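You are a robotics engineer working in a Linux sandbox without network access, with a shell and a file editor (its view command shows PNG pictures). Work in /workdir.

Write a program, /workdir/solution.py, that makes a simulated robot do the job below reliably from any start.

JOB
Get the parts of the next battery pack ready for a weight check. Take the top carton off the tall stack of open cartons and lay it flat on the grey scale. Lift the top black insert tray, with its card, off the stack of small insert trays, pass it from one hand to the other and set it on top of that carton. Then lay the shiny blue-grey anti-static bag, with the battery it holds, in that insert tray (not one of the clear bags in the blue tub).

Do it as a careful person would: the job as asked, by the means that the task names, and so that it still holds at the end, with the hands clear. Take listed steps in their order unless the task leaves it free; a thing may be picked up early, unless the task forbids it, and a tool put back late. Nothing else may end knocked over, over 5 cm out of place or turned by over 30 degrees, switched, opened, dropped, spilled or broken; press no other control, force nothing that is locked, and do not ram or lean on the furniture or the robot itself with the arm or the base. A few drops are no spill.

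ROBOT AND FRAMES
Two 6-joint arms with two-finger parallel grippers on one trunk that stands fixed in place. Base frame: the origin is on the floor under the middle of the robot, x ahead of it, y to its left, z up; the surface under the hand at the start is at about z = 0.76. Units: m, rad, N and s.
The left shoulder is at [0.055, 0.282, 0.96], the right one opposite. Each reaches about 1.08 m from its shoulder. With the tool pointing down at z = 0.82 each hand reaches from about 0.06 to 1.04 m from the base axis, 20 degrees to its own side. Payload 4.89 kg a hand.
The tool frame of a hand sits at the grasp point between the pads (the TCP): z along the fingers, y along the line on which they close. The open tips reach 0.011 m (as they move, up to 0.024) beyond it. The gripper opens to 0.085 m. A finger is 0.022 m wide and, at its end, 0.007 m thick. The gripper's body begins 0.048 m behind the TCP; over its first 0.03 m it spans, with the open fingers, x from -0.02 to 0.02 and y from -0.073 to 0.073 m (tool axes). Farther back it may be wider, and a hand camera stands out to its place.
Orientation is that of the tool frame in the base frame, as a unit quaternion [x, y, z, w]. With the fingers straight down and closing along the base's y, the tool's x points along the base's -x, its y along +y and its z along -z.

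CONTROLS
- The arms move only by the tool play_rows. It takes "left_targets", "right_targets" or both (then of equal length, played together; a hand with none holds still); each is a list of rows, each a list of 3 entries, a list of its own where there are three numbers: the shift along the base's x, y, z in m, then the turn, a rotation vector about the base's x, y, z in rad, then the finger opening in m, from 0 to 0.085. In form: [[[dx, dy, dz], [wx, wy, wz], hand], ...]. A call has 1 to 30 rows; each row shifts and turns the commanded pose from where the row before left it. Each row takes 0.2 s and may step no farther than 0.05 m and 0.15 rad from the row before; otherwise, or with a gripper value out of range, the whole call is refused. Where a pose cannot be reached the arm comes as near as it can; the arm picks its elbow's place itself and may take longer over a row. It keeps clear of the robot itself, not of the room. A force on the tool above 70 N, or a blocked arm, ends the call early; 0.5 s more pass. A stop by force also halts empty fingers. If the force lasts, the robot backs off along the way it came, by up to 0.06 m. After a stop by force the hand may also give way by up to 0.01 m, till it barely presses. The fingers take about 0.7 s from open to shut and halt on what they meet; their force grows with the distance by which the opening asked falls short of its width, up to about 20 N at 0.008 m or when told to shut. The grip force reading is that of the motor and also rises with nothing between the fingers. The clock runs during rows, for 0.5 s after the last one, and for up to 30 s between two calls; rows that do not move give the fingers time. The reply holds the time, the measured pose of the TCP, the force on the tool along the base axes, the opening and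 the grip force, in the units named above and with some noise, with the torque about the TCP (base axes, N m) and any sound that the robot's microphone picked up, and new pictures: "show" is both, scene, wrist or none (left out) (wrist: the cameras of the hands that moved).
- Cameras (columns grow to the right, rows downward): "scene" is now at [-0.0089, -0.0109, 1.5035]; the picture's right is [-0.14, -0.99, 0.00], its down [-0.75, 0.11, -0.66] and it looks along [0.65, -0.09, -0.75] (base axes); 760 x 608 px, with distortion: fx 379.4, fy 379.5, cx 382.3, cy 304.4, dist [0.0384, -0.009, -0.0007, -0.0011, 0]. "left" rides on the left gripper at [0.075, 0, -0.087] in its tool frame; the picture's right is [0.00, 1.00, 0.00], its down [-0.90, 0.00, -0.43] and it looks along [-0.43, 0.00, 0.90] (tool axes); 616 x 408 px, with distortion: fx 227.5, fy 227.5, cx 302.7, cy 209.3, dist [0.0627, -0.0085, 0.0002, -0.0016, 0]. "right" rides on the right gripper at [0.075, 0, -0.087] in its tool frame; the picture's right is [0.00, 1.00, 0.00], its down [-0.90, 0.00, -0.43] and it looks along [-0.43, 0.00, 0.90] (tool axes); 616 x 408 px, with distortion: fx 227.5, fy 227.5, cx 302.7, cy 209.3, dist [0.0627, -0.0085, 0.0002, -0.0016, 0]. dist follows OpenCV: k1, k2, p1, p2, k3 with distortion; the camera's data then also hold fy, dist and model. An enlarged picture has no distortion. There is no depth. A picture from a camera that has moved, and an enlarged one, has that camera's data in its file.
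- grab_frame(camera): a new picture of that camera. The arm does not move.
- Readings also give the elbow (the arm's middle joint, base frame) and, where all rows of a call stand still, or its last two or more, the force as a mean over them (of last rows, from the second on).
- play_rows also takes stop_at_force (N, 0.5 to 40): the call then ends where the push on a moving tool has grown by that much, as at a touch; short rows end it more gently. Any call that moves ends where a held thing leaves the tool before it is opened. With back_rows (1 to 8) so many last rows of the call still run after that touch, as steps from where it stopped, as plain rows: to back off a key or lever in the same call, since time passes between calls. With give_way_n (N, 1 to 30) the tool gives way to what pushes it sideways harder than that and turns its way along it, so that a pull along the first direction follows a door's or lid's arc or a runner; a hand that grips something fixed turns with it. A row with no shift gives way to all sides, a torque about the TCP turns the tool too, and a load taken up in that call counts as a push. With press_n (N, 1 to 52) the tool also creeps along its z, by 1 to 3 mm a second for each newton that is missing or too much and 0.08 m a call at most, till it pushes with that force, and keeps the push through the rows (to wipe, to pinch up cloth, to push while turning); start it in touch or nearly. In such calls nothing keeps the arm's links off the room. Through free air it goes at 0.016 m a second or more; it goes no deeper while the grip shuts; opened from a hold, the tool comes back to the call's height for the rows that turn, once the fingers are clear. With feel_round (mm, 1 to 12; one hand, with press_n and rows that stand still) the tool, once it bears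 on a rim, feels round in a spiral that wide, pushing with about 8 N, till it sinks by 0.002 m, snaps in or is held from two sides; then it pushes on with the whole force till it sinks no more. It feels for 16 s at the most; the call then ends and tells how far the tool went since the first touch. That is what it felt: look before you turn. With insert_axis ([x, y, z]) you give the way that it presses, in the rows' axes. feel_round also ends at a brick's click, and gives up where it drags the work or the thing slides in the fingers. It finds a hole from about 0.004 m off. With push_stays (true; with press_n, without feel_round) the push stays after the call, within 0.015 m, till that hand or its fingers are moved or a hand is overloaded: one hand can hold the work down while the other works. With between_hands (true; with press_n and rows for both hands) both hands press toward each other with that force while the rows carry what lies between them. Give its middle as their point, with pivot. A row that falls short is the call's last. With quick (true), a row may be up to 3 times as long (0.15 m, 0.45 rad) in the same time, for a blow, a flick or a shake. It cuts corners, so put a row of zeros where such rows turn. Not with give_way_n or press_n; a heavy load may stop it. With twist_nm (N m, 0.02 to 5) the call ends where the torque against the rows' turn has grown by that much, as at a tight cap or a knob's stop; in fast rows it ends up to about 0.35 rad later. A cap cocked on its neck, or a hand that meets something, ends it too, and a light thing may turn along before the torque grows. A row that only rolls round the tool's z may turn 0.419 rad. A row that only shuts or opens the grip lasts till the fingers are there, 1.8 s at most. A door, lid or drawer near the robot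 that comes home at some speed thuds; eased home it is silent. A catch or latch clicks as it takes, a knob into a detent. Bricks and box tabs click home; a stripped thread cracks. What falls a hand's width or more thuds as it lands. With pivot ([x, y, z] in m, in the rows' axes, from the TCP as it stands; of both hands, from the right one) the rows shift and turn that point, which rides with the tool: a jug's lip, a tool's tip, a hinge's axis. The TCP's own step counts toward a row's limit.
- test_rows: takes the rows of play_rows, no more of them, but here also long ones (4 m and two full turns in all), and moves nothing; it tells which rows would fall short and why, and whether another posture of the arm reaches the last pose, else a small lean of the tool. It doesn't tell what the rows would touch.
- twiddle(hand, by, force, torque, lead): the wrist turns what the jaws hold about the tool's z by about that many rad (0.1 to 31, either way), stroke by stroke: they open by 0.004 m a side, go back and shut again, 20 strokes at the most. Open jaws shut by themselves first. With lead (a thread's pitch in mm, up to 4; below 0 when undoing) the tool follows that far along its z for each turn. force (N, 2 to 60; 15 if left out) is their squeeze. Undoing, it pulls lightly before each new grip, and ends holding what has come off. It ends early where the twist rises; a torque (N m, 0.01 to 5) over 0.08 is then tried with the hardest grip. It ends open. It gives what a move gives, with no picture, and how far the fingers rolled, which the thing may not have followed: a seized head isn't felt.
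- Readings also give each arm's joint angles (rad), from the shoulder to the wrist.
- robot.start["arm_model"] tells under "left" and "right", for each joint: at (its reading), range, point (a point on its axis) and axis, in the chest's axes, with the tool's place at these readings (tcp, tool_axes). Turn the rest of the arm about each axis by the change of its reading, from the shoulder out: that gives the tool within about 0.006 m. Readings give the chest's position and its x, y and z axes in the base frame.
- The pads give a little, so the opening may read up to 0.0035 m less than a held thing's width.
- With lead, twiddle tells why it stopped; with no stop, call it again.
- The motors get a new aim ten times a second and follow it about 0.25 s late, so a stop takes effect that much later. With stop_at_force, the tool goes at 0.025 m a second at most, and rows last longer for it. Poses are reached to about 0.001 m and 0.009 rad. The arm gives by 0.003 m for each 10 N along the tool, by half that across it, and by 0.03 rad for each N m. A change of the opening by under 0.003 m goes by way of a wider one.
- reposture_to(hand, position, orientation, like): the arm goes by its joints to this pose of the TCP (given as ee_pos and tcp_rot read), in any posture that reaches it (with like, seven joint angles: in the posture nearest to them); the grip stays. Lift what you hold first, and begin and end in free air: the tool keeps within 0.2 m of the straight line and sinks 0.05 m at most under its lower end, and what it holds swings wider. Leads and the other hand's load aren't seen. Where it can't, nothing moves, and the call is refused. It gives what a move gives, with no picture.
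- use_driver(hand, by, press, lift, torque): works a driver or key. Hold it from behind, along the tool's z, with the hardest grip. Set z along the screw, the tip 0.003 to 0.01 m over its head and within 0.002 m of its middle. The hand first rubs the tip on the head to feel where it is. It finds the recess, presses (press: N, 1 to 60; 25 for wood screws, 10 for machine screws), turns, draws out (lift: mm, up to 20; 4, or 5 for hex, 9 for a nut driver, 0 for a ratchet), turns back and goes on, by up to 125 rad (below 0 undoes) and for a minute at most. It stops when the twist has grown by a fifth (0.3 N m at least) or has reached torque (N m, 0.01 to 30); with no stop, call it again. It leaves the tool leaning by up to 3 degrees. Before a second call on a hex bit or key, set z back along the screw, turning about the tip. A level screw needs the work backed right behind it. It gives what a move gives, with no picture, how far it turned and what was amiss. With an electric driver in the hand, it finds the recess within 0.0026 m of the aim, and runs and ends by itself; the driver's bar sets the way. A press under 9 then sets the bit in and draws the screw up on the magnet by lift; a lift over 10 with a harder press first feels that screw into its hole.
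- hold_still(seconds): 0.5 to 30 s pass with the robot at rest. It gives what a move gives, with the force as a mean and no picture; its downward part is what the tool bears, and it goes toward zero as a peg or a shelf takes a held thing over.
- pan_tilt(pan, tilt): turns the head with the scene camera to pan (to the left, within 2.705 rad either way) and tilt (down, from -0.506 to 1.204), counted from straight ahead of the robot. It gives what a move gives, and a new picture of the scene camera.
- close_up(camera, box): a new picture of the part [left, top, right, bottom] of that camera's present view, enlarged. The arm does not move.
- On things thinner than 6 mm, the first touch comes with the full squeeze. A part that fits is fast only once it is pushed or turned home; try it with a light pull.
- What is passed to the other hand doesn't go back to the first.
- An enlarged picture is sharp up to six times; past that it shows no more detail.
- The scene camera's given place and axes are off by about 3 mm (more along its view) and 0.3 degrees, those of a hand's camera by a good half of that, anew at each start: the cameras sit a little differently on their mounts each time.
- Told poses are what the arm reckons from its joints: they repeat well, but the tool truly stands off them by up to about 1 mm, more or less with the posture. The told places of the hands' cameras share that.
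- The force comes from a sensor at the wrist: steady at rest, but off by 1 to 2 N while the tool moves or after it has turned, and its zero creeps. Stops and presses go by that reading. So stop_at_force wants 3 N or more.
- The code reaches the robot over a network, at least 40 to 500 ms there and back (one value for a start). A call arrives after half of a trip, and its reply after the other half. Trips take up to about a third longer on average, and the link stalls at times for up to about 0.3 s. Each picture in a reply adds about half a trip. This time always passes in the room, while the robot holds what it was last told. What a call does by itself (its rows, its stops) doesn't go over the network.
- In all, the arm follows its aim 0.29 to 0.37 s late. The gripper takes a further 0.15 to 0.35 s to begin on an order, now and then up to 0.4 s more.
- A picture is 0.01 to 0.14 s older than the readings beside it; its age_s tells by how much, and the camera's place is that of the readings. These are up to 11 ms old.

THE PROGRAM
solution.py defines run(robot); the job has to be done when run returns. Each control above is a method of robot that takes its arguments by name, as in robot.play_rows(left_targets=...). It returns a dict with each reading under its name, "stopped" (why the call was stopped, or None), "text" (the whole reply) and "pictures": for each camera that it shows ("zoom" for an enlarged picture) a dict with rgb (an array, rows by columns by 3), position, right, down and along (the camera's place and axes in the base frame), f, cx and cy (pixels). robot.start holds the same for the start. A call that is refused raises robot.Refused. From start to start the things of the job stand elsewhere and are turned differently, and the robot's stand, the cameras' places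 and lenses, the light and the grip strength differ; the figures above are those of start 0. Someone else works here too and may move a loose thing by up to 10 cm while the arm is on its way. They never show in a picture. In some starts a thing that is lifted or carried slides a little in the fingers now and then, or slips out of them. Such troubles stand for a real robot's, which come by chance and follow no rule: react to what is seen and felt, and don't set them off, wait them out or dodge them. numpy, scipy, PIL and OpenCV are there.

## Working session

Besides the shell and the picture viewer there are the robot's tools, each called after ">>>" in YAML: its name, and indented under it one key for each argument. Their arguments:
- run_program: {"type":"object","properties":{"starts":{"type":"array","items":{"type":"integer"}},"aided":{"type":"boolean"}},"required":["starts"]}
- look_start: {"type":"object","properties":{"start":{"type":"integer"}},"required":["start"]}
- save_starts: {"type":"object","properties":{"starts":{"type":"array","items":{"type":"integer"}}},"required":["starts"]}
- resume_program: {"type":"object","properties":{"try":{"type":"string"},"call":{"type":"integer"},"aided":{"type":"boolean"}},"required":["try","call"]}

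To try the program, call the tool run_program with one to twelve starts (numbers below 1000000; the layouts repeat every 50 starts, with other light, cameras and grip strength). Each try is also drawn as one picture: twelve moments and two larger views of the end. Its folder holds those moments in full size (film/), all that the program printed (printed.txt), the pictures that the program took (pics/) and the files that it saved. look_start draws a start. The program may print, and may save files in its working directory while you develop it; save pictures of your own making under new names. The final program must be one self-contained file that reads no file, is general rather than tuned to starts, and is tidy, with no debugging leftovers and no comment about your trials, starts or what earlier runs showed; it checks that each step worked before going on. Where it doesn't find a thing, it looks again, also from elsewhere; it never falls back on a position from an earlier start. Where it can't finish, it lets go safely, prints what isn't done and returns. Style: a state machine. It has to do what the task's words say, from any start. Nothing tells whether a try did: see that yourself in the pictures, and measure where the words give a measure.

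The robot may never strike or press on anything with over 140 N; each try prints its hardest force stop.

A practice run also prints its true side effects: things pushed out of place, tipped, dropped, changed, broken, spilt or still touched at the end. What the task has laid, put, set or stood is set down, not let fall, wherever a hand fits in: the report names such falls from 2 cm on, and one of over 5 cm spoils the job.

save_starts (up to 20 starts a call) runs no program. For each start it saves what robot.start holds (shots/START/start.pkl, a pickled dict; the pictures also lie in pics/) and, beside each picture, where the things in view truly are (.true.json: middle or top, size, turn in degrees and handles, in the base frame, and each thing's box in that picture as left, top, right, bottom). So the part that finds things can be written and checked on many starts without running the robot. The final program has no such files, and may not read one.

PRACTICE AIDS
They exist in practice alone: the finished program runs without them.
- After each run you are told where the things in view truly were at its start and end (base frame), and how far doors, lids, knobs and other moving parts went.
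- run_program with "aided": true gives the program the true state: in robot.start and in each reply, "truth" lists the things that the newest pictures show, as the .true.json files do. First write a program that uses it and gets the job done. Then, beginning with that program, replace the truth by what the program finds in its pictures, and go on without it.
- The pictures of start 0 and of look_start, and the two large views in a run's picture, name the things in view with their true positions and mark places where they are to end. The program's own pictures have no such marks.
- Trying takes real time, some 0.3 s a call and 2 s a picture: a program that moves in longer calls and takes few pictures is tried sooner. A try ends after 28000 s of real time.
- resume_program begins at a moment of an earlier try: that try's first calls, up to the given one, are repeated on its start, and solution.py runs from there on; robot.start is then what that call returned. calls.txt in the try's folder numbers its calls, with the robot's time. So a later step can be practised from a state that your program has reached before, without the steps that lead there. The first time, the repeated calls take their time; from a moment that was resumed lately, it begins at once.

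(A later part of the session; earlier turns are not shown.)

```bash
cd /workdir && cat src/c_eye.py
```

```text
# -------------------------------------------------------------------- vision

LIGHT, PLAIN, ORANGE, BLUE = range(4)   # the cues of a picture; plain is whatever isn't the bench's green
SHARPEST = 0.0012                       # the least blur with which edges are judged (m)

# The gripper's skyline in its own camera, as (aside, below) the picture's middle in focal lengths.
SHUT_FINGERS = ((-0.04, 0.62), (-0.03, 0.06), (0.12, 0.06), (0.17, 0.26), (0.42, 0.26), (1.35, 0.80))
OPEN_FINGERS = ((0.32, 0.62), (0.33, 0.10), (0.49, 0.10), (0.70, 0.38), (1.00, 0.43), (1.35, 0.67))


def best_first(scored):
    return sorted(scored, key=lambda pair: -pair[0])


class View:
    """A picture as cues, with the camera that took it. A hand's camera needs the fingers' opening."""

    def __init__(self, picture, opening=None):
        self.camera = Pose(picture["position"], np.column_stack([picture[k] for k in ("right", "down", "along")]))
        self.focal = (picture["f"], picture.get("fy") or picture["f"])
        self.centre = (picture["cx"], picture["cy"])
        self.dist = np.zeros(5) if picture.get("dist") is None else picture["dist"]
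        r, g, b = np.asarray(picture["rgb"], np.float32).transpose(2, 0, 1)
        level = np.sqrt(np.maximum(r, np.maximum(g, b)) + 10)
        self.cues = np.dstack([np.sqrt((r + g + b) / 3),
                               2.5 - np.clip((g - np.maximum(r, b)) / level, 0, 2.5),
                               np.maximum(np.minimum(r - b, 3 * (r - g)) / level / 3, 0),
                               np.maximum((b - (r + g) / 2) / level / 1.5, 0)])
        self.hidden = np.zeros(r.shape, bool)
        if opening is not None:
            aside = np.abs(np.arange(r.shape[1]) - self.centre[0]) / self.focal[0]
            below = (np.arange(r.shape[0]) - self.centre[1]) / self.focal[1]
            skyline = np.add(SHUT_FINGERS, opening / WIDE * np.subtract(OPEN_FINGERS, SHUT_FINGERS))
            self.hidden = below[:, None] > np.interp(aside, *skyline.T)
        self.blurred = {}

    def pixels(self, seen):
        """Columns and rows of points given in the camera's frame."""
        depth = np.maximum(seen[..., 2], 1e-3)
        x, y = np.clip(seen[..., 0] / depth, -1.7, 1.7), np.clip(seen[..., 1] / depth, -1.4, 1.4)
        k1, k2, p1, p2, k3 = map(float, self.dist)
        r = x * x + y * y
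        gain = 1 + r * (k1 + r * (k2 + r * k3)) + 2 * (p1 * y + p2 * x)
        return self.centre[0] + self.focal[0] * (x * gain + p2 * r), self.centre[1] + self.focal[1] * (y * gain + p1 * r)

    def grain(self, point):
        """The size of a pixel at the point."""
        return float(np.linalg.norm(point - self.camera.p)) / self.focal[0]

    def sample(self, seen, blur):
        """The blurred cues at a table of points in the camera's frame; NaN where they are out of sight."""
        blur = round(2 ** (round(2 * np.log2(blur)) / 2), 2)
        if blur not in self.blurred:
            self.blurred[blur] = cv2.GaussianBlur(self.cues, (0, 0), blur)
            self.blurred[blur][self.hidden] = np.nan
        u, v = self.pixels(seen.astype(np.float32))
        return cv2.remap(self.blurred[blur], np.float32(u), np.float32(v), cv2.INTER_LINEAR, borderValue=(np.nan,) * 4)


def outline(x0, x1, y0, y1, z, cue, weight=1.0, radius=0.0, shows=(0, 1), sides="xXyY", spacing=0.007):
    """Probes along a rectangle's sides, across which the cue rises inward (outward for a negative weight).

    Each is a row of place, inward direction, the direction toward which the edge shows, cue and weight.
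    That direction is given by its inward and upward parts.
    """
    rows = []
    for name, start, end, inward in (("x", (x0, y0), (x0, y1), (1, 0)), ("X", (x1, y0), (x1, y1), (-1, 0)),
                                     ("y", (x0, y0), (x1, y0), (0, 1)), ("Y", (x0, y1), (x1, y1), (0, -1))):
        span = np.subtract(end, start)
        length = np.linalg.norm(span)
        count = max(3, round((length - 2 * radius) / spacing))
        for s in radius + (np.arange(count) + 0.5) / count * (length - 2 * radius) if name in sides else ():
            rows.append([*start + s / length * span, z, *inward, 0, *np.multiply(shows[0], inward), shows[1], cue, weight])
    return rows


def spot(x, y, radius, cue, weight, count=8):
    """Probes round a small disc."""
    return [[*(x, y, 0) - radius * heading(a), *heading(a), *UP, cue, weight]
            for a in np.arange(count) * 2 * np.pi / count]


class Looks:
    """What a thing looks like: probes across its edges, and a mark on it where one cue is strong."""

    def __init__(self, probes, mark=(0, 0, 0), cue=LIGHT, least=0.0, period=2 * np.pi, good=0.4):
        self.probes = np.array(probes, np.float32)
        self.mark, self.cue, self.least = np.array(mark, float), cue, least
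        self.period = period
        self.good = good

    def scores(self, views, places, axes, reach, every=1, alike=False):
        """For each pose, how well the views show the edges, from -1 to 1; reach is the blur in metres.

        Poses that are alike are all judged by the same edges.
        """
        probes = self.probes[::every]
        at, inward, normal, cue, weight = probes[:, :3], probes[:, 3:6], probes[:, 6:9], probes[:, 9], probes[:, 10]
        count = len(probes)
        total, weights = np.zeros(len(places)), np.zeros(len(places))
        for view in views:
            grain = view.grain(places.mean(axis=0))
            step = max(reach, grain)
            origin = view.camera.local(places).astype(np.float32)[:, None]
            into_camera = (axes.transpose(0, 2, 1) @ view.camera.R).astype(np.float32)
            cues = view.sample(np.vstack([at + step * inward, at - step * inward]) @ into_camera + origin,
                               0.6 * step / grain)
            rise = (cues[:, :count] - cues[:, count:])[:, np.arange(count), cue.astype(int)]
            eye = -(origin @ into_camera.transpose(0, 2, 1))[:, 0]
            facing = eye @ normal.T > (at * normal).sum(axis=1)
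            shown = facing & ~np.isnan(rise)
            if alike:
                facing, shown = facing.mean(axis=0) > 0.5, shown.mean(axis=0) > 0.7
            total += (shown * np.nan_to_num(rise / (1 + np.abs(rise)))) @ weight
            weights += np.maximum(shown @ np.abs(weight), 0.7 * facing @ np.abs(weight))
        return total / np.maximum(weights, 1e-6)

    def fit(self, views, guess, spread, reach=0.005, frame=None):
        """The best pose near the guess, as (score, pose).

        The spread says how freely it shifts along and turns about a frame's axes. If no frame is
        given, they are its own, but that the third shift is along the line of sight.
        """
        ray = guess.p - views[0].camera.p
        ways = frame.R.T if frame else np.array([guess.R[:, 0], guess.R[:, 1], ray / np.linalg.norm(ray)])
        frame = frame or guess
        inner = frame.inverse() * guess

        def moved(moves):
            axes = frame.R @ turn(moves[:, 3:])
            return frame.p + moves[:, :3] @ ways + axes @ inner.p, axes @ inner.R

        random = np.random.default_rng(0)
        mean, shape = np.zeros(6), np.eye(6)
        for blur in np.maximum(reach * 0.85 ** np.arange(20), SHARPEST):
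            trials = mean + random.standard_normal((120, 6)) @ np.linalg.cholesky(shape).T
            costs = 0.001 * (trials ** 2).sum(axis=1) - self.scores(views, *moved(trials * spread), blur, alike=True)
            best = trials[np.argsort(costs)[:14]] - mean
            mean, shape = mean + best.mean(axis=0), 0.35 * shape + 0.65 * best.T @ best / len(best)
        place, axes = moved(mean[None] * spread)
        return float(self.scores(views, place, axes, SHARPEST)[0]), Pose(place[0], axes[0])

    def pick(self, views, places, axes, reach, count, apart):
        """The best few of many poses, no two of them alike."""
        scores = np.concatenate([self.scores(views, places[i:i + 4000], axes[i:i + 4000], reach, every=2)
                                 for i in range(0, len(places), 4000)])
        rays = places - views[0].camera.p
        ranges = np.linalg.norm(rays, axis=1, keepdims=True)
        phase = np.arctan2(axes[:, 1, 0], axes[:, 0, 0]) * 2 * np.pi / self.period
        marks = np.column_stack([rays / ranges * ranges.mean(), 0.05 * np.cos(phase), 0.05 * np.sin(phase)])
        picked = []
        while len(picked) < count and scores.max() > 0:
            best = scores.argmax()
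            picked.append(Pose(places[best], axes[best]))
            scores[np.linalg.norm(marks - marks[best], axis=1) < apart] = 0
        return picked

    def find(self, views, area, heights, count=4, tilt=0.0):
        """Level or tilted poses in the area (middle, radius), as (score, pose), the best first."""
        middle, radius = area
        steps = np.arange(-radius, radius, 0.01)
        grid = np.stack(np.meshgrid(middle[0] + steps, middle[1] + steps, heights), axis=-1).reshape(len(steps), -1, 3)
        strong = views[0].sample(views[0].camera.local(grid), 1.0)[..., self.cue] > self.least
        marks = grid[strong & (np.linalg.norm(grid[..., :2] - middle[:2], axis=-1) < radius)]
        if not len(marks):
            return []
        turns = turn(np.outer(np.arange(0, self.period - 0.01, np.pi / 12), UP))
        places = (marks[:, None] - turns @ self.mark).reshape(-1, 3)
        depth = np.ptp(heights) / len(heights)
        guesses = self.pick(views, places, np.tile(turns, (len(marks), 1, 1)), 0.008, count, 0.05)
        return best_first(self.fit(views, pose, (0.006, 0.006, depth, tilt, tilt, 0.08)) for pose in guesses)


CARTON_LOOKS = Looks(
    outline(-0.099, -0.085, -0.0545, 0.0545, 0, ORANGE, sides="xX")
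    + outline(-0.099, -0.085, -0.0545, 0.0545, 0, ORANGE, 2.0, sides="yY")
    + outline(0.072, 0.0925, -0.048, 0.0, 0, LIGHT, spacing=0.005)
    + outline(0.083, 0.092, 0.009, 0.048, 0, ORANGE, 0.5, sides="xX"),
    mark=(-0.092, 0, 0), cue=ORANGE, least=1.2)

SCALE_LOOKS = Looks(
    outline(-0.08, 0.08, -0.085, 0.085, 0, LIGHT, radius=0.014)
    + outline(-0.08, 0.08, -0.085, 0.085, 0, PLAIN, radius=0.014, shows=(1, 0))
    + outline(-0.08, 0.08, -0.085, 0.085, -0.012, PLAIN, radius=0.014, shows=(-1, 0))
    + spot(*TARE_BUTTON[:2], 0.009, LIGHT, -2.0),
    least=8.0)

CARD_LOOKS = Looks(outline(-0.036, 0.036, -0.032, 0.032, 0, LIGHT, spacing=0.005), least=10.0, period=np.pi, good=0.55)

TRAY_LOOKS = Looks(
    outline(-0.0848, 0.0848, -0.0435, 0.0435, 0, LIGHT, -1.0, 0.004, (1, 0))
    + outline(-0.0838, 0.0838, -0.042, 0.042, -0.0125, LIGHT, 1.0, 0.004, (1, 0))
    + outline(-0.0893, 0.0933, -0.048, 0.048, 0, LIGHT, 1.0, 0.006, (-1, -0.05))
    + outline(-0.0893, 0.0933, -0.048, 0.048, 0, PLAIN, 0.7, 0.006, (1, -0.14))
    + outline(-0.0915, 0.0955, -0.05, 0.05, -0.013, PLAIN, 0.7, 0.006, (-1, 0.14)))

FINGER_SIDES = Pose([0.011, 0, 0], [[0, 0, 1], [1, 0, 0], [0, 1, 0]])   # the fingers' faces toward their camera
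FINGER_LOOKS = Looks([
    probe for x0, x1, pad in ((-0.0493, -0.0443, "X"), (0.0443, 0.0493, "x")) for probe in
    outline(x0, x1, -0.0262, 0.0, 0, LIGHT, sides="xXy", spacing=0.003)
    + outline(x0, x1, -0.0262, 0.0093, 0, PLAIN, sides="Y")
    + outline(x0 - 0.0012, x1 + 0.0012, -0.025, 0.009, -0.022, PLAIN, sides=pad)])


def find_trays(views, area, heights, count=4, tilt=0.0):
    """The trays that hold a card, as (score, pose), the best first. The card leads to the rim round it."""
    along, across, turned, end = (a.ravel() for a in np.meshgrid(
        np.arange(-0.051, 0.052, 0.003), np.arange(-0.012, 0.013, 0.003), np.arange(-0.3, 0.31, 0.05), np.arange(4) * np.pi / 2))
    axes = turn(np.outer(turned + end, UP))
    places = np.einsum("nij,nj->ni", axes, np.column_stack([along, across, np.full(along.size, TRAY_DEPTH - 0.003)]))
    found, cards = [], []
    for score, card in CARD_LOOKS.find(views, area, heights, count, tilt):
        if score > CARD_LOOKS.good and all(card.apart(other) > 0.02 for other in cards):
            cards.append(card)
            guesses = TRAY_LOOKS.pick(views, card.at(places), card.R @ axes, 0.003, 4, 0.008)
            spread = (0.002, 0.002, 5 * views[0].grain(card.p), min(tilt, 0.05), min(tilt, 0.05), 0.03)
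            found += best_first(TRAY_LOOKS.fit(views, guess, spread, 0.003) for guess in guesses)[:1]
    return best_first(found)


def find_bag(view, area, height):
    """The blue patch of a bag's size that is nearest to the area's middle, as (pose, outline), or None."""
    middle, radius = area
    cell = radius / 200
    steps = np.arange(-200, 201) * cell
    grid = np.stack(np.meshgrid(middle[0] + steps, middle[1] + steps, height), axis=-1)[:, :, 0]
    blue = np.uint8(view.sample(view.camera.local(grid), 0.7)[..., BLUE] > 1.4)
    blue = cv2.morphologyEx(blue, cv2.MORPH_CLOSE, np.ones((int(0.004 / cell) * 2 + 1,) * 2, np.uint8))
    found = []
    for contour in cv2.findContours(blue, cv2.RETR_EXTERNAL, cv2.CHAIN_APPROX_NONE)[0]:
        m = cv2.moments(contour)
        if 0.45 < m["m00"] * cell ** 2 / (BAG[0] * BAG[1]) < 1.4:
            pose = Pose.flat(*grid[0, 0] + np.array([m["m10"], m["m01"], 0]) / m["m00"] * cell,
                             np.arctan2(2 * m["mu11"], m["mu20"] - m["mu02"]) / 2)
            edge = grid[contour[:, 0, 1], contour[:, 0, 0]]
            length, width, _ = np.ptp(pose.local(edge), axis=0)
            if 0.75 < length / BAG[0] < 1.25 and 0.55 < width / BAG[1] < 1.35:
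                found.append((pose, edge))
    return min(found, key=lambda bag: np.linalg.norm((bag[0].p - middle)[:2]), default=None)


def mouth_shine(view, bag, edge):
    """How much the bag's end along +x outshines the film behind it, as the cut edge of the mouth does."""
    local = bag.local(edge)
    end = local[(local[:, 0] > 0.03) & (np.abs(local[:, 1]) < 0.022)]
    across = end[:, None] + np.outer(np.arange(-0.007, 0.004, 0.0005), [1, 0, 0])
    light = np.nan_to_num(view.sample(view.camera.local(bag.at(across)), 0.5)[..., LIGHT])
    return float(np.median(light[:, 10:].max(axis=1) - light[:, :6].mean(axis=1)))
```

```bash
cd /workdir && cat src/d_plan.py src/proto.py src/spy.py
```

```text
# ------------------------------------------------------------------ planning

CARTON_BITE = 0.022      # how far the fingers reach over the carton's corner
CARTON_SLOPE = 0.26      # the carton's slope as it first meets the scale
RIM_SPOT = 0.060         # from the middle of a long rim to where a hand pinches it
SKEWS = (0.5, 0.7, 0.85, 0.95, 1.05)   # angles between the carton's length and the hand that holds it


def carton_grip(skew):
    """The level hand that holds the near left corner by the carton's thickness, in the carton's frame."""
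    fingers = heading(-skew)
    corner = np.array([-CARTON[0], CARTON[1], -CARTON[2]]) / 2
    inward = 0.011 * (1 - skew / (np.pi / 4)) * np.cross(fingers, UP)
    return tool(corner + inward + (CARTON_BITE - tip_reach(CARTON[2])) * fingers, fingers, -UP)


def carton_seat(scale, yaw, grip):
    """The carton's most central pose on the scale that leaves the button free and the lower finger room."""
    along, across = np.meshgrid(np.arange(-0.046, 0.03, 0.002), np.arange(-0.046, 0.047, 0.002))
    level = Pose.flat(*scale.p + CARTON[2] * UP, yaw)
    shifts = np.column_stack([along.ravel(), across.ravel(), np.zeros(along.size)])
    button = level.local(scale.at(TARE_BUTTON)) - shifts
    fits = box_distance(button - [0.018, 0, 0], CARTON[0] + 0.036, CARTON[1]) > 0.017
    for side in (-0.011, 0.0, 0.011) if grip else ():
        finger = scale.local(level.at(shifts + grip.at([side, 0, tip_reach(CARTON[2])])))
        fits &= box_distance(finger, SCALE[0], SCALE[1], 0.016) > 0
    if not fits.any():
        return None
    shifts = shifts[fits]
    return Pose(level.at(shifts[np.linalg.norm(shifts, axis=1).argmin()]), level.R)


def carton_release(scale, seat, grip):
    """The hand's poses as the sloping carton meets the scale, and as its held corner has sunk on to it."""
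    level = seat * grip
    ahead, hinge = level.R[:, 2], np.cross(UP, level.R[:, 2])
    xs, ys = np.meshgrid(np.linspace(-0.5, 0.6, 45) * CARTON[0], np.linspace(-0.5, 0.5, 23) * CARTON[1])
    under = seat.at(np.column_stack([xs.ravel(), ys.ravel(), np.full(xs.size, -CARTON[2])]))
    borne = under[box_distance(scale.local(under), SCALE[0], SCALE[1], 0.016) < 0]
    edge = borne[(borne @ ahead).argmax()]
    dip = ((under - edge) @ ahead).max() * np.sin(CARTON_SLOPE)
    sloped = level.turned(CARTON_SLOPE * hinge, edge).shifted((0.002 + max(0.0, dip - SCALE[2])) * UP)
    opened = sloped.shifted(0.5 * (tip_reach(CARTON[2]) - tip_reach(WIDE)) * sloped.R[:, 2])
    lip = opened.at([0, WIDE / 2, tip_reach(WIDE) - 0.015])
    return sloped, opened.turned(0.23 * hinge, lip).shifted((scale.p[2] - 0.003 - lip[2]) * UP)


def carton_plans(arm, scale, stack, grips):
    """Ways to lay the carton on the scale as (grip, seat, sloped hand, lowered hand), the best first."""
    plans = []
    for grip in grips:
        for yaw in np.radians(np.arange(-100, 61, 4)):
            seat = carton_seat(scale, yaw, grip)
            if seat is None:
                continue
            sloped, lowered = carton_release(scale, seat, grip)
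            solved = arm.solve(sloped, -1, 0.02)
            if solved is None or not arm.follows([sloped.shifted(0.06 * UP), sloped, lowered], -1):
                continue
            wrist = solved[1]
            cramped = wrist[:, 0].min() < 0.10 or np.linalg.norm((wrist - arm.base)[:, :2], axis=1).min() < 0.19
            if cramped or box_distance(stack.local(wrist), CARTON[0], CARTON[1]).min() < 0.09:
                continue
            cost = seat.apart(scale) + 0.004 * abs(wrap(yaw - stack.yaw)) + 0.1 * max(0.0, 0.25 - wrist[:, 0].min())
            plans.append((cost, grip, seat, sloped, lowered))
    return [plan[1:] for plan in sorted(plans, key=lambda plan: plan[0])]


def rim_grip(tray, along, side, lean=0.0, depth=TRAY_DEPTH - 0.0015):
    """The hand that pinches a long rim of the tray, with its camera toward the nearer end."""
    end = np.sign(along) * tray.R[:, 0]
    fingers = -np.cos(lean) * tray.R[:, 2] - np.sin(lean) * end
    tips = tray.at([along, side * TRAY_RIM, 0.011 * np.sin(lean) - depth])
    return tool(tips - tip_reach(0.0) * fingers, fingers, np.cross(fingers, end))


def view_from_above(arm, thing, height, offset):
    """A pose that puts the hand's camera over a thing, offset along the thing's x; None out of reach."""
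    upright = tool([0, 0, 0], -UP, -heading(thing.yaw + np.pi / 2))
    camera = thing.p + offset * heading(thing.yaw) + height * UP
    out = arm.outward(thing.p)
    for lean in np.arange(0, 0.61, 0.1):
        R = turn(lean * np.cross(out, UP)) @ upright.R
        pose = Pose(camera - 0.1 * lean * out - R @ HAND_CAMERA, R)
        if arm.solve(pose, spare=0.015) is not None:
            return pose
    return None


import pickle, builtins
def log(*a):
    with open('log.txt','a') as f: builtins.print(*a,file=f)
class Spy:
    def __init__(s,r):
        s.r=r;s.start=r.start;s.Refused=r.Refused;s.n=0;s.T={};s.note(r.start);s.tag='';s.k=0
    def note(s,rep):
        new={}
        for t in rep.get('truth') or []:
            k={'battery carton':'carton','check scale':'scale','insert tray':'tray','front filled anti-static bag':'bag'}.get(t['name'])
            if k and k not in new:new[k]=t
        for k,t in new.items():
            d=lambda t:(t['centre'],t.get('yaw'),t.get('tilt'))
            if k not in s.T or d(s.T[k])!=d(t):log('      ',k,*d(t))
            s.T[k]=t
    def __getattr__(s,name):
        def call(**kw):
            rep=getattr(s.r,name)(**kw);s.n+=1
            if name in('play_rows','reposture_to'):
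                h=kw.get('hand') or ('left' if 'left_targets' in kw else 'right')
                log(s.n,rep['clock'],h[0],rep[h+'_ee_pos'],'F',rep[h+'_wrist_force'],'w',rep[h+'_grip_width'],rep[h+'_grip_force'],'STOP '+rep['stopped'] if rep['stopped'] else '')
            if name=='test_rows':log({k:v for k,v in rep.items() if k not in('pictures','truth')})
            s.note(rep)
            for c,p in (rep.get('pictures') or {}).items():
                q=dict(p);q['png']=cv2.imencode('.png',q.pop('rgb'))[1]
                s.k+=1
                pickle.dump(dict(pic=q,truth=rep.get('truth'),rep={k:v for k,v in rep.items() if k not in('pictures','truth','text')},cam=kw.get('camera',c)),open('%02d_%s_%s.pkl'%(s.k,s.tag,c),'wb'))
            return rep
        return call
    def pose(s,k):
        t=s.T[k]
        if k=='bag':
            c=np.array(t['corners']);e=max([c[0]-c[3]+c[1]-c[2],c[0]-c[1]+c[3]-c[2]],key=np.linalg.norm);e=e*np.sign(e[0])
            return Pose.flat(*c.mean(0)[:2],.764,np.arctan2(e[1],e[0]))
        return Pose.flat(*t['centre'][:2],t['centre'][2]+t['size'][2]/2,np.radians(t['yaw']+(90 if k=='carton' else 0)))
def run(robot):
    r=Spy(robot);b=Body(r)
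    def pic(cam,tag):
        r.tag=tag;return r.grab_frame(camera=cam)['pictures'][cam]
    def zoom(P,half,tag):
        r.tag=tag;d=P-sc['position'];z=d@sc['along'];u=sc['cx']+sc['f']*(d@sc['right'])/z;v=sc['cy']+sc['f']*(d@sc['down'])/z
        a=half*sc['f']/z;r.close_up(camera='scene',box=[int(u-a),int(v-.8*a),int(u+a),int(v+.8*a)])
    def stage(f):
        for i in range(3):
            try:log('==',f.__name__);f();return True
            except Setback as e:
                log('SETBACK',e);pic('scene','drop')
                if f.__name__=='carton' and r.T['carton']['centre'][2]<.9:return False
    def carton():
        c=r.pose('carton');arm=b.arm['left']
        look=(c*carton_grip(0)).turned(.5*c.R[:,1]).shifted(-.06*c.R[:,0]+.10*UP)
        b.travel('left',look,flip=-1,opening=WIDE);pic('left','cartonlook')
        c=r.pose('carton');by=r.pose('bag').yaw
        grips=[g for g in map(carton_grip,SKEWS) if arm.follows([look,c*g,(c*g).turned(-.12*UP)],-1)]
        def choose(s,grips,via):
            for n,(g,seat,low,end) in enumerate(carton_plans(arm,s,c,grips)[:30]):
                if b.can_go('left',*via(g),low.shifted(.05*UP),low,end,end.shifted(-.035*(seat*g).R[:,2])):
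                    log('seat',n,np.degrees(seat.yaw).round(),np.degrees(np.arccos(g.R[0,2])).round(),seat.p.round(3),s.local(seat.p).round(3),arm.solve(low,-1)[1].round(2).tolist());return g,seat,low,end
                log('no',arm.solve(low,-1)[1].round(2).tolist())
            raise Setback('no plan')
        away=.02*UP-.17*c.R[:,1]-.07*c.R[:,0]
        grip=choose(r.pose('scale'),grips,lambda g:[c*g,(c*g).shifted(away)])[0]
        g=(c*grip).shifted(.001*UP)
        b.move('left',g.shifted(-.05*c.R[:,0]+.02*c.R[:,1]));pic('left','cartonside')
        b.grip('left',.045)
        b.move('left',g,step=.015);b.grip('left',0);pic('left','cartongrip')
        b.move('left',g.shifted(.02*UP),step=.01)
        b.move('left',g.shifted(away),step=.03);pic('left','cartonheld')
        for k in range(3):
            s=r.pose('scale');_,seat,low,end=choose(s,[grip],lambda g:[])
            b.move('left',low.shifted(.06*UP),step=.03);pic('left','scalehover')
            if r.pose('scale').apart(s)<.003:break
        zoom(s.p,.22,'scalehover')
        b.move('left',low,step=.012)
        b.play('left',[(low.shifted(low.R[:,2]*.5*(tip_reach(.02)-tip_reach(w))),w) for w in np.linspace(.028,WIDE,8)])
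        b.move('left',end,step=.008);pic('left','cartondown')
        back=end.shifted(-.035*(seat*grip).R[:,2])
        b.move('left',back,step=.012);b.move('left',back.shifted(.10*UP));pic('left','cartonlaid')
        b.move('left',tool([.48,.15,1.1],[.6,-.4,-.6],-UP))
        b.park('left');zoom(s.p,.2,'cartononscale')
    def tray():
        t=r.pose('tray')
        if np.sin(t.yaw)>0:t=t.turned(np.pi*UP)
        b.travel('right',view_from_above(b.arm['right'],t,.2,.05),opening=WIDE,clear=.97);pic('right','traylook')
        g=rim_grip(t,RIM_SPOT,-1)
        b.move('right',g.shifted(.04*UP),opening=.024);b.move('right',g.shifted(.006*UP),step=.012)
        log('touch',b.touch_down('right',.016))
        b.move('right',b.pose['right'].shifted(.0015*UP));b.grip('right',0);pic('right','traygrip')
        g=b.pose['right'];held=g.inverse()*t
        b.move('right',g.shifted(.016*UP),step=.008)
        s=r.pose('scale');H=max([Pose.flat(x,y,.80,-np.pi/2) for x in(.42,.55) for y in(-.25,-.02)],key=s.apart)
        b.move('right',(H*held.inverse()).at_height(g.p[2]+.016),H*held.inverse(),step=.025);pic('right','trayheld')
        gl=rim_grip(H,-RIM_SPOT,-1)
        b.travel('left',gl.shifted([.03,.03,.07]),opening=WIDE);pic('left','traypass');zoom(H.p,.16,'traypass')
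        b.move('left',gl.shifted([0,0,.03]));pic('left','traypass2');pic('right','trayheld2')
        dz=(r.pose('tray').p[2]-H.p[2])*2
        b.grip('left',.026)
        b.move('left',gl.shifted((dz-.001)*UP),step=.008);b.grip('left',0)
        b.grip('right',.026);b.move('right',b.pose['right'].shifted(.03*UP),step=.01);b.move('right',b.pose['right'].shifted([0,-.08,.05]));b.park('right')
        pic('left','trayleft');held=b.pose['left'].inverse()*r.pose('tray')
        c=r.pose('carton');now=b.pose['left']*held;seat=min([c.shifted(TRAY[2]*UP).turned(a*UP) for a in(0,np.pi)],key=lambda q:abs(wrap(q.yaw-now.yaw)));low=seat*held.inverse()
        b.move('left',b.pose['left'].at_height(low.p[2]+.018),low.shifted(.018*UP),step=.03);pic('left','trayhover')
        b.move('left',low.shifted(.002*UP),step=.008);pic('left','traydown');b.grip('left',.022)
        b.move('left',low.shifted(.05*UP),step=.015);b.park('left');zoom(c.p,.2,'trayoncarton')
    def bag():
        t=r.pose('tray')
        if np.cos(t.yaw)>0:t=t.turned(np.pi*UP)
        b.travel('right',view_from_above(b.arm['right'],t,.2,.05),opening=WIDE,clear=.95);pic('right','traylaid')
        g=r.pose('bag').turned(np.pi*UP)
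        b.travel('right',view_from_above(b.arm['right'],g,.18,.05),opening=WIDE,clear=.93);pic('right','baglook')
        g=r.pose('bag').turned(np.pi*UP);off=.0555
        G=tool(g.at([off,0,0]),-UP,-g.R[:,1]).at_height(BENCH+tip_reach(.05)+.006)
        b.move('right',G.shifted(.03*UP));pic('right','bagnear');b.move('right',G.shifted(.02*UP),opening=.05,wait=2);b.move('right',G,step=.01)
        log('touch',b.touch_down('right',.012));b.grip('right',0);P=b.pose['right'];pic('right','baggrip')
        b.move('right',P.shifted(.012*UP),step=.006)
        if b.width('right')<.0007:b.grip('right',.05);raise Setback('bag not pinched')
        arc=lambda Q,a,hs:[Q.shifted(h*UP-(.11-np.sqrt(.11**2-min(h,.07)**2))*a) for h in hs]
        b.move('right',*arc(P,g.R[:,0],[.04,.07,.11]),step=.012);pic('right','bagheld');zoom(g.p+.05*UP,.14,'bagheld')
        t=r.pose('tray');t=min([t,t.turned(np.pi*UP)],key=lambda q:abs(wrap(q.yaw-g.yaw)))
        low=tool(t.at([off-.003,0,0]),-UP,-t.R[:,1]).shifted((tip_reach(0)-TRAY_DEPTH+.004)*UP)
        top=arc(low,t.R[:,0],[.11])[0]
        b.move('right',b.pose['right'].at_height(top.p[2]),top,step=.025);pic('right','baghover');zoom(t.p+.03*UP,.16,'baghover')
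        b.move('right',*arc(low,t.R[:,0],[.07,.04,0]),step=.012);pic('right','bagdown');b.grip('right',.04)
        b.move('right',low.shifted(.05*UP),step=.012)
        b.move('right',view_from_above(b.arm['right'],t,.2,.05),opening=WIDE);pic('right','baglaid');b.park('right');zoom(t.p,.2,'done')
        e=r.pose('bag');t=r.pose('tray');log('RESULT bag in tray',(t.local(e.p)*1000).round(),np.degrees(wrap(2*(e.yaw-t.yaw))/2).round(),r.T['bag']['centre'],r.T['bag']['top_z'],(t.local(r.T['bag']['corners'])*1000).round().tolist())
    b.park('left');b.park('right');r.tag='survey'
    sc=r.pan_tilt(pan=-.1,tilt=.85)['pictures']['scene']
    for k in('carton','scale','tray'):zoom(r.pose(k).p,.22,k)
    stage(carton) and stage(tray) and stage(bag)
    for h in HANDS:
        try:b.park(h);b.move(h,tool(b.pose[h].p+[0,0,.3],[1,0,.9],heading(np.pi/2)))
        except Exception as e:log(e)
    robot.pan_tilt(pan=2.5,tilt=-.4)
import pickle, builtins
def log(*a):
    with open('log.txt','a') as f: builtins.print(*a,file=f)
class Spy:
    def __init__(s,r):
        s.r=r;s.start=r.start;s.Refused=r.Refused;s.n=0;s.T={};s.note(r.start);s.tag='';s.k=0
    def note(s,rep):
        new={}
        for t in rep.get('truth') or []:
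            k={'battery carton':'carton','check scale':'scale','insert tray':'tray','front filled anti-static bag':'bag'}.get(t['name'])
            if k and k not in new:new[k]=t
        for k,t in new.items():
            d=lambda t:(t['centre'],t.get('yaw'),t.get('tilt'))
            if k not in s.T or d(s.T[k])!=d(t):log('      ',k,*d(t))
            s.T[k]=t
    def __getattr__(s,name):
        def call(**kw):
            rep=getattr(s.r,name)(**kw);s.n+=1
            if name in('play_rows','reposture_to'):
                h=kw.get('hand') or ('left' if 'left_targets' in kw else 'right')
                log(s.n,rep['clock'],h[0],rep[h+'_ee_pos'],'F',rep[h+'_wrist_force'],'w',rep[h+'_grip_width'],rep[h+'_grip_force'],'STOP '+rep['stopped'] if rep['stopped'] else '')
            if name=='test_rows':log({k:v for k,v in rep.items() if k not in('pictures','truth')})
            s.note(rep)
            for c,p in (rep.get('pictures') or {}).items():
                q=dict(p);q['png']=cv2.imencode('.png',q.pop('rgb'))[1]
                s.k+=1
                pickle.dump(dict(pic=q,truth=rep.get('truth'),rep={k:v for k,v in rep.items() if k not in('pictures','truth','text')},cam=kw.get('camera',c)),open('%02d_%s_%s.pkl'%(s.k,s.tag,c),'wb'))
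            return rep
        return call
    def pose(s,k):
        t=s.T[k]
        if k=='bag':
            c=np.array(t['corners']);e=max([c[0]-c[3]+c[1]-c[2],c[0]-c[1]+c[3]-c[2]],key=np.linalg.norm);e=e*np.sign(e[0])
            return Pose.flat(*c.mean(0)[:2],.764,np.arctan2(e[1],e[0]))
        return Pose.flat(*t['centre'][:2],t['centre'][2]+t['size'][2]/2,np.radians(t['yaw']+(90 if k=='carton' else 0)))
```

```bash
cd /workdir && cat dev.py data.py cal.py pk.py; for i in 4 5 6 7; do echo "--- t$i"; cat t$i.py; done; ls runs/019_start9 runs/019_start9/*/ | head -80
```

```text
import pickle,json,glob,time,sys
import numpy as np
for f in ('a_head','b_arm','c_eye','d_plan'):
    try: src=open(f'/workdir/src/{f}.py').read()
    except FileNotFoundError: continue
    exec(compile(src,f'/workdir/src/{f}.py','exec'))
from pk import load,montage
def shot(s):
    d=pickle.load(open(f'/workdir/shots/{s}/start.pkl','rb'));T={}
    for f in sorted(glob.glob(f'/workdir/shots/{s}/**/*scene*.true.json',recursive=True))+glob.glob(f'/workdir/shots/{s}/**/*.true.json',recursive=True):
        j=json.load(open(f));j=j if isinstance(j,list) else j.get('things',j)
        for t in j:T.setdefault(t['name'],t)
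    return d,T
from dev import *
import lib
NAMES={'battery carton':'carton','check scale':'scale','insert tray':'tray','front filled anti-static bag':'bag'}
def tpose(k,t):
    if k=='bag':
        c=np.array(t['corners']);e=max([c[0]-c[3]+c[1]-c[2],c[0]-c[1]+c[3]-c[2]],key=np.linalg.norm);e=e*np.sign(e[0])
        return Pose.flat(*c.mean(0)[:2],t['centre'][2],np.arctan2(e[1],e[0]))
    return Pose.flat(*t['centre'][:2],t['centre'][2]+t['size'][2]/2,np.radians(t['yaw']+(90 if k=='carton' else 0)))
def truth(d):
    T={}
    for t in d['truth'] or []:
        k=NAMES.get(t['name'])
        if k and k not in T:T[k]=tpose(k,t);T[k].t=t
    return T
def files(tag,runs=('012','013','015','019')):
    return sorted(f for r in runs for f in glob.glob(f'/workdir/runs/{r}_*/*_{tag}.pkl'))
def name(f):return f.split('runs/')[1][:-4].replace('start','s')
def plan(pic,P,hx,hy,res):
    xs,ys=np.meshgrid(np.arange(-hx,hx+1e-9,res),np.arange(hy,-hy-1e-9,-res))
    uv=lib.project(pic,P.at(np.column_stack([xs.ravel(),ys.ravel(),0*xs.ravel()]))).astype(np.float32).reshape(*xs.shape,2)
    return cv2.remap(pic['rgb'],uv[...,0],uv[...,1],cv2.INTER_CUBIC)
from t2 import *
def profile(L,cases):
    pr=L.probes;keys=[tuple(np.round([*r[3:5],r[:2]@r[3:5],r[2],*r[8:11]],4)) for r in pr.astype(float)]
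    offs=np.arange(-.004,.0041,.0002)
    for key in dict.fromkeys(keys):
        sub=Looks(pr[[k==key for k in keys]]);best=[];top=[]
        for v,p in cases:
            s=sub.scores(v,p.p+np.outer(offs,p.R@[*key[:2],0]),np.tile(p.R,(len(offs),1,1)),.0012)
            if s.max()>.3 and 0<s.argmax()<len(s)-1:best.append(offs[s.argmax()]);top.append(s.max())
        if len(best)>2:print(np.array(key),'n',len(best),'inward by %.2f sd %.2f'%(1000*np.median(best),1000*np.std(best)),'top %.2f'%np.mean(top))
if __name__=='__main__':
    cases=[]
    for tag in('traylook_right','traypass_left','traylaid_right'):
        E=[]
        for f in files(tag):
            d=load(f);T=truth(d)
            if 'tray' not in T or T['tray'].t['tilt']>0:continue
            t=T['tray'];v=[View(d['pic'],.085)];s,p=TRAY_LOOKS.fit(v,t,.002,.003,.01,0,.002);cases.append((v,p));E.append(ev(s,p,t))
        print(tag);stats(E)
    profile(TRAY_LOOKS,cases)
import sys,pickle,cv2,numpy as np,glob
def load(f):
    d=pickle.load(open(f,'rb'));d['pic']['rgb']=cv2.imdecode(d['pic']['png'],1);return d
def montage(ims,cols,w,out,labels=None):
    h=max(int(im.shape[0]*w/im.shape[1]) for im in ims)
    rows=(len(ims)+cols-1)//cols;M=np.zeros((rows*h,cols*w,3),np.uint8)
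    for i,im in enumerate(ims):
        if im.ndim==2: im=np.dstack([im]*3)
        hh=int(im.shape[0]*w/im.shape[1]);r=cv2.resize(np.clip(im,0,255).astype(np.uint8),(w,hh),interpolation=cv2.INTER_AREA if w<im.shape[1] else cv2.INTER_CUBIC)
        if labels:cv2.putText(r,labels[i],(4,14),0,.45,(255,255,0),1,cv2.LINE_AA)
        M[i//cols*h:i//cols*h+hh,i%cols*w:(i%cols+1)*w]=r
    cv2.imwrite(out,M[...,::-1])
if __name__=='__main__':
    fs=sys.argv[3:]
    montage([load(f)['pic']['rgb'] for f in fs],int(sys.argv[1]),int(sys.argv[2]),'v/m.png',[f.split('runs/')[-1][:-4] for f in fs])
--- t4
from t3 import *
ims=[]
for tag,tilt in(('traylook_right',.15),('traypass_left',.15),('traylaid_right',.15),('trayoncarton_zoom',0),('tray_zoom',0)):
    E=[];t0=time.time()
    for f in files(tag):
        d=load(f);T=truth(d)
        if 'tray' not in T or '019_start12/20' in f:continue
        t=T['tray'];v=View(d['pic'],None if 'zoom' in tag else .085)
        if 'zoom' not in tag:
            s,p,F,_,_=calib(f,d);v.camera=v.camera.shifted(F.p-p.p)
        r=find_trays([v],(t.p+[.02,-.02,0],.12),[.77,.80,.83],tilt=tilt)
        r=[x for x in r if x[1].apart(t)<.06]
        if not r:print('miss',name(f));continue
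        e=ev(*r[0],t,np.pi)
        if np.abs(e[1:4]).max()>(35 if 'zoom' in tag else 4) or abs(e[5])>2 or t.t['tilt']>5:print(name(f),np.round(e,2),t.t['tilt']);ims.append(draw(d['pic'],TRAY_LOOKS,r[0][1],.19,2))
        E.append(e+[abs(wrap(r[0][1].yaw-t.yaw))>1])
    print(tag,tilt,'%.1fs'%((time.time()-t0)/len(E)));stats(E)
if ims:montage(ims[:9],3,600,'v/m.png')
--- t5
from t3 import *
def mount(f,h):
    g=sorted(glob.glob(os.path.dirname(f)+('/*traylook_right.pkl' if h=='right' else '/*cartonlook_left.pkl')))[0]
    s,p,F,v,T=calib(g,load(g));return (F.p-p.p)@T.R
def hview(f,d,w):
    v=View(d['pic'],w);T=toolpose(f,v);v.camera=v.camera.shifted(T.R@mount(f,f.split('_')[-1][:-4]));return v,T
if __name__=='__main__':
  for tag in('trayheld_right','trayleft_left','trayhover_left'):
    E=[]
    for f in files(tag):
        d=load(f);T=truth(d)
        if 'tray' not in T or '019_start12' in f:continue
        t=T['tray'];v,H=hview(f,d,.005)
        g=H*rim_grip(Pose([0,0,0]),RIM_SPOT if 'right' in tag else -RIM_SPOT,-1).inverse()
        if g.apart(t)>.03:continue
        s,p=TRAY_LOOKS.fit([v],g,(.003,.001,.003,.005,.06,.005),.004)
        e=ev(s,p,t);E.append(e)
        if t.t['tilt']>0:print(name(f),t.t['tilt'],np.round(e,2))
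    print(tag);stats(E)
  E=[]
  for f in files('scalehover_left',('015','019')):
        d=load(f);T=truth(d);t=T['scale'];v,H=hview(f,d,.02)
        r=SCALE_LOOKS.find([v],(t.p+[.03,.02,0],.13),[.778]);print(name(f),' | '.join('%.2f %s'%(s,err(p,t)) for s,p in r[:3]))
        d=load(f.replace('09_','10_').replace('_left','_zoom'));c=truth(d)['carton'];v=View(d['pic'])
        g=min([H*carton_grip(k).inverse() for k in SKEWS],key=c.apart);s,p=CARTON_LOOKS.fit([v],g,(.008,.008,0,0,0,.08),.008)
        print('     held %.2f'%s,err(p,g),'true',np.degrees(wrap(c.yaw-np.pi/2-np.arctan2(-g.R[1,1],-g.R[0,1]))).round(1),(g.local(c.p)*1000).round())
  for f in files('baglook_right')+files('baglaid_right',('019',)):
        d=load(f);T=truth(d);t=T['bag'];v,H=hview(f,d,.085);s,p=BAG_LOOKS.fit([v],t,(.004,.004,0,0,0,.05))
        ys=np.linspace(-.025,.025,21);xs=np.arange(.05,.072,.0005);out=[]
        for e in(-1,1):
            P=p.at(np.stack([*np.meshgrid(e*xs,ys),np.zeros((21,len(xs)))],-1));c=v.sample(v.camera.local(P),.5)
            l=c[...,LIGHT];k=np.argmin(np.diff(l,axis=1)[:,12:],axis=1)+12;i=np.arange(21)
            out.append(np.median(np.max([l[i,k-j] for j in(1,2,3,4,5)],axis=0)-l[i,k-11]))
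        print(name(f),t.t['top_z'],'%.2f'%s,err(p,t),np.round(out,2))
--- t6
from t5 import *
ims=[]
for tag in('trayheld_right','trayleft_left','trayhover_left','traypass_left'):
    E=[]
    for f in files(tag):
        d=load(f);T=truth(d)
        if 'tray' not in T or '019_start12' in f:continue
        t=T['tray'];v,H=hview(f,d,.085 if 'pass' in tag else .005);vs=[v]
        if 'pass' in tag:
            f2=sorted(glob.glob(os.path.dirname(f)+'/*trayheld2_right.pkl'))[-1];v2,H=hview(f2,load(f2),.005);vs=[v,v2]
        g=H*rim_grip(Pose([0,0,0]),RIM_SPOT+.002 if 'right' in tag or 'pass' in tag else -RIM_SPOT+.002,-1).inverse()
        if g.apart(t)>.03:continue
        s,p=TRAY_LOOKS.fit(vs,g,(.0015,0,.001,0,.07,0),.004,H*Pose([0,0,.02]))
        e=ev(s,p,t);E.append(e)
        if t.t['tilt']>0:print(name(f),t.t['tilt'],np.round(e,2))
        if t.t['tilt']>2:d['pic']['rgb'][v.hidden,2]=60;ims.append(draw(d['pic'],TRAY_LOOKS,p.shifted(-.03*p.R[:,0]*(1 if 'left' in tag else -1)),.19,2))
    print(tag);stats(E)
montage(ims[:9],3,600,'v/m.png')
--- t7
from t5 import *
d,T=shot(0);print(np.round(d['arm_model']['left']['range'],2).tolist());A={h:Arm(h,d['arm_model'][h],np.array(d['chest position'])) for h in HANDS}
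for p,f in(([.47,.40,1.5],[1,.25,-.5]),([.45,.40,1.45],[1,.25,-.8]),([.42,.42,1.42],[1,.3,-1])):
    q=A['left'].solve(tool(p,f,heading(np.pi/2+.25)));print(q[0].round(2),q[1].round(2).tolist())
print(sorted((round(shot(s)[1]['check scale']['centre'][0],2),round(shot(s)[1]['check scale']['centre'][1],2)) for s in range(30) if 'check scale' in shot(s)[1]))
for tag in('survey_scene','baglook_right','baglaid_right'):
    E=[]
    for f in files(tag):
        d=load(f);t=truth(d)['bag']
        v=View(d['pic']) if 'scene' in tag else hview(f,d,.085)[0]
        r=find_bag(v,(np.array([.55,0,0]),.8) if 'scene' in tag else (t.p+[.02,.02,0],.2),.763 if 'laid' not in tag else .806)
        if not r:print('miss',name(f));continue
        p,e=r
        if np.cos(p.yaw-t.yaw)>0:p=p.turned(np.pi*UP)
        G=t.at(np.stack([*np.meshgrid(np.linspace(-.05,.05,20),np.linspace(-.025,.025,10)),np.zeros((10,20))],-1))
        row=ev(np.median(v.sample(v.camera.local(G),.7)[...,BLUE]),p,t,np.pi)[:5]+[1000*p.local(e)[:,0].max(),mouth_shine(v,p,e),mouth_shine(v,p.turned(np.pi*UP),e)]
        if 'look' in tag and t.t['top_z']>.771 or 'laid' in tag and '019' in f:print(name(f),np.round(row,1))
        else:E.append(row)
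    print(tag);stats(E)
E=[]
for f in files('cartonlaid_left',('015','019')):
    d=load(f);t=truth(d)['carton'];v=hview(f,d,.085)[0];r=CARTON_LOOKS.find([v],(t.p,.2),[.7984]);E.append(ev(*CARTON_LOOKS.fit([v],r[0][1],(.002,.002,.003,.03,.03,.02),.002),t))
stats(E)
E=[]
for f in files('cartonlook_left'):
    d=load(f);t=truth(d)['carton'];v=hview(f,d,.085)[0];r=CARTON_LOOKS.find([v],(t.p,.2),t.p[2]+.007+np.array([-.02,0,.02]));E.append(ev(*r[0],t)+[max([s for s,p in r if np.linalg.norm(p.p-t.p)>.01],default=0)])
stats(E)
runs/019_start9:
01_survey_scene.pkl
02_carton_zoom.pkl
03_scale_zoom.pkl
04_tray_zoom.pkl
05_cartonlook_left.pkl
06_cartonside_left.pkl
07_cartongrip_left.pkl
08_cartonheld_left.pkl
09_scalehover_left.pkl
10_scalehover_zoom.pkl
11_cartondown_left.pkl
12_cartonlaid_left.pkl
13_cartononscale_zoom.pkl
14_traylook_right.pkl
15_traygrip_right.pkl
16_trayheld_right.pkl
17_traypass_left.pkl
18_traypass_zoom.pkl
19_traypass2_left.pkl
20_trayheld2_right.pkl
21_trayleft_left.pkl
22_trayhover_left.pkl
23_traydown_left.pkl
24_trayoncarton_zoom.pkl
25_traylaid_right.pkl
26_baglook_right.pkl
27_bagnear_right.pkl
28_baggrip_right.pkl
29_bagheld_right.pkl
30_bagheld_zoom.pkl
31_baghover_right.pkl
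32_baghover_zoom.pkl
33_bagdown_right.pkl
34_baglaid_right.pkl
35_done_zoom.pkl
calls.txt
film
film.png
log.txt
pics
printed.txt
solution.py

runs/019_start9/film/:
00_0s.png
01_13s.png
02_26s.png
03_44s.png
04_56s.png
05_76s.png
06_87s.png
07_107s.png
08_124s.png
09_152s.png
10_173s.png
11_186s.png

runs/019_start9/pics/:
000_left.json
000_left.png
000_right.json
000_right.png
000_scene.json
000_scene.png
004_scene.json
004_scene.png
005_zoom.json
005_zoom.png
006_zoom.json
006_zoom.png
007_zoom.json
007_zoom.png
012_left.json
012_left.png
016_left.json
016_left.png
021_left.json
021_left.png
024_left.json
```

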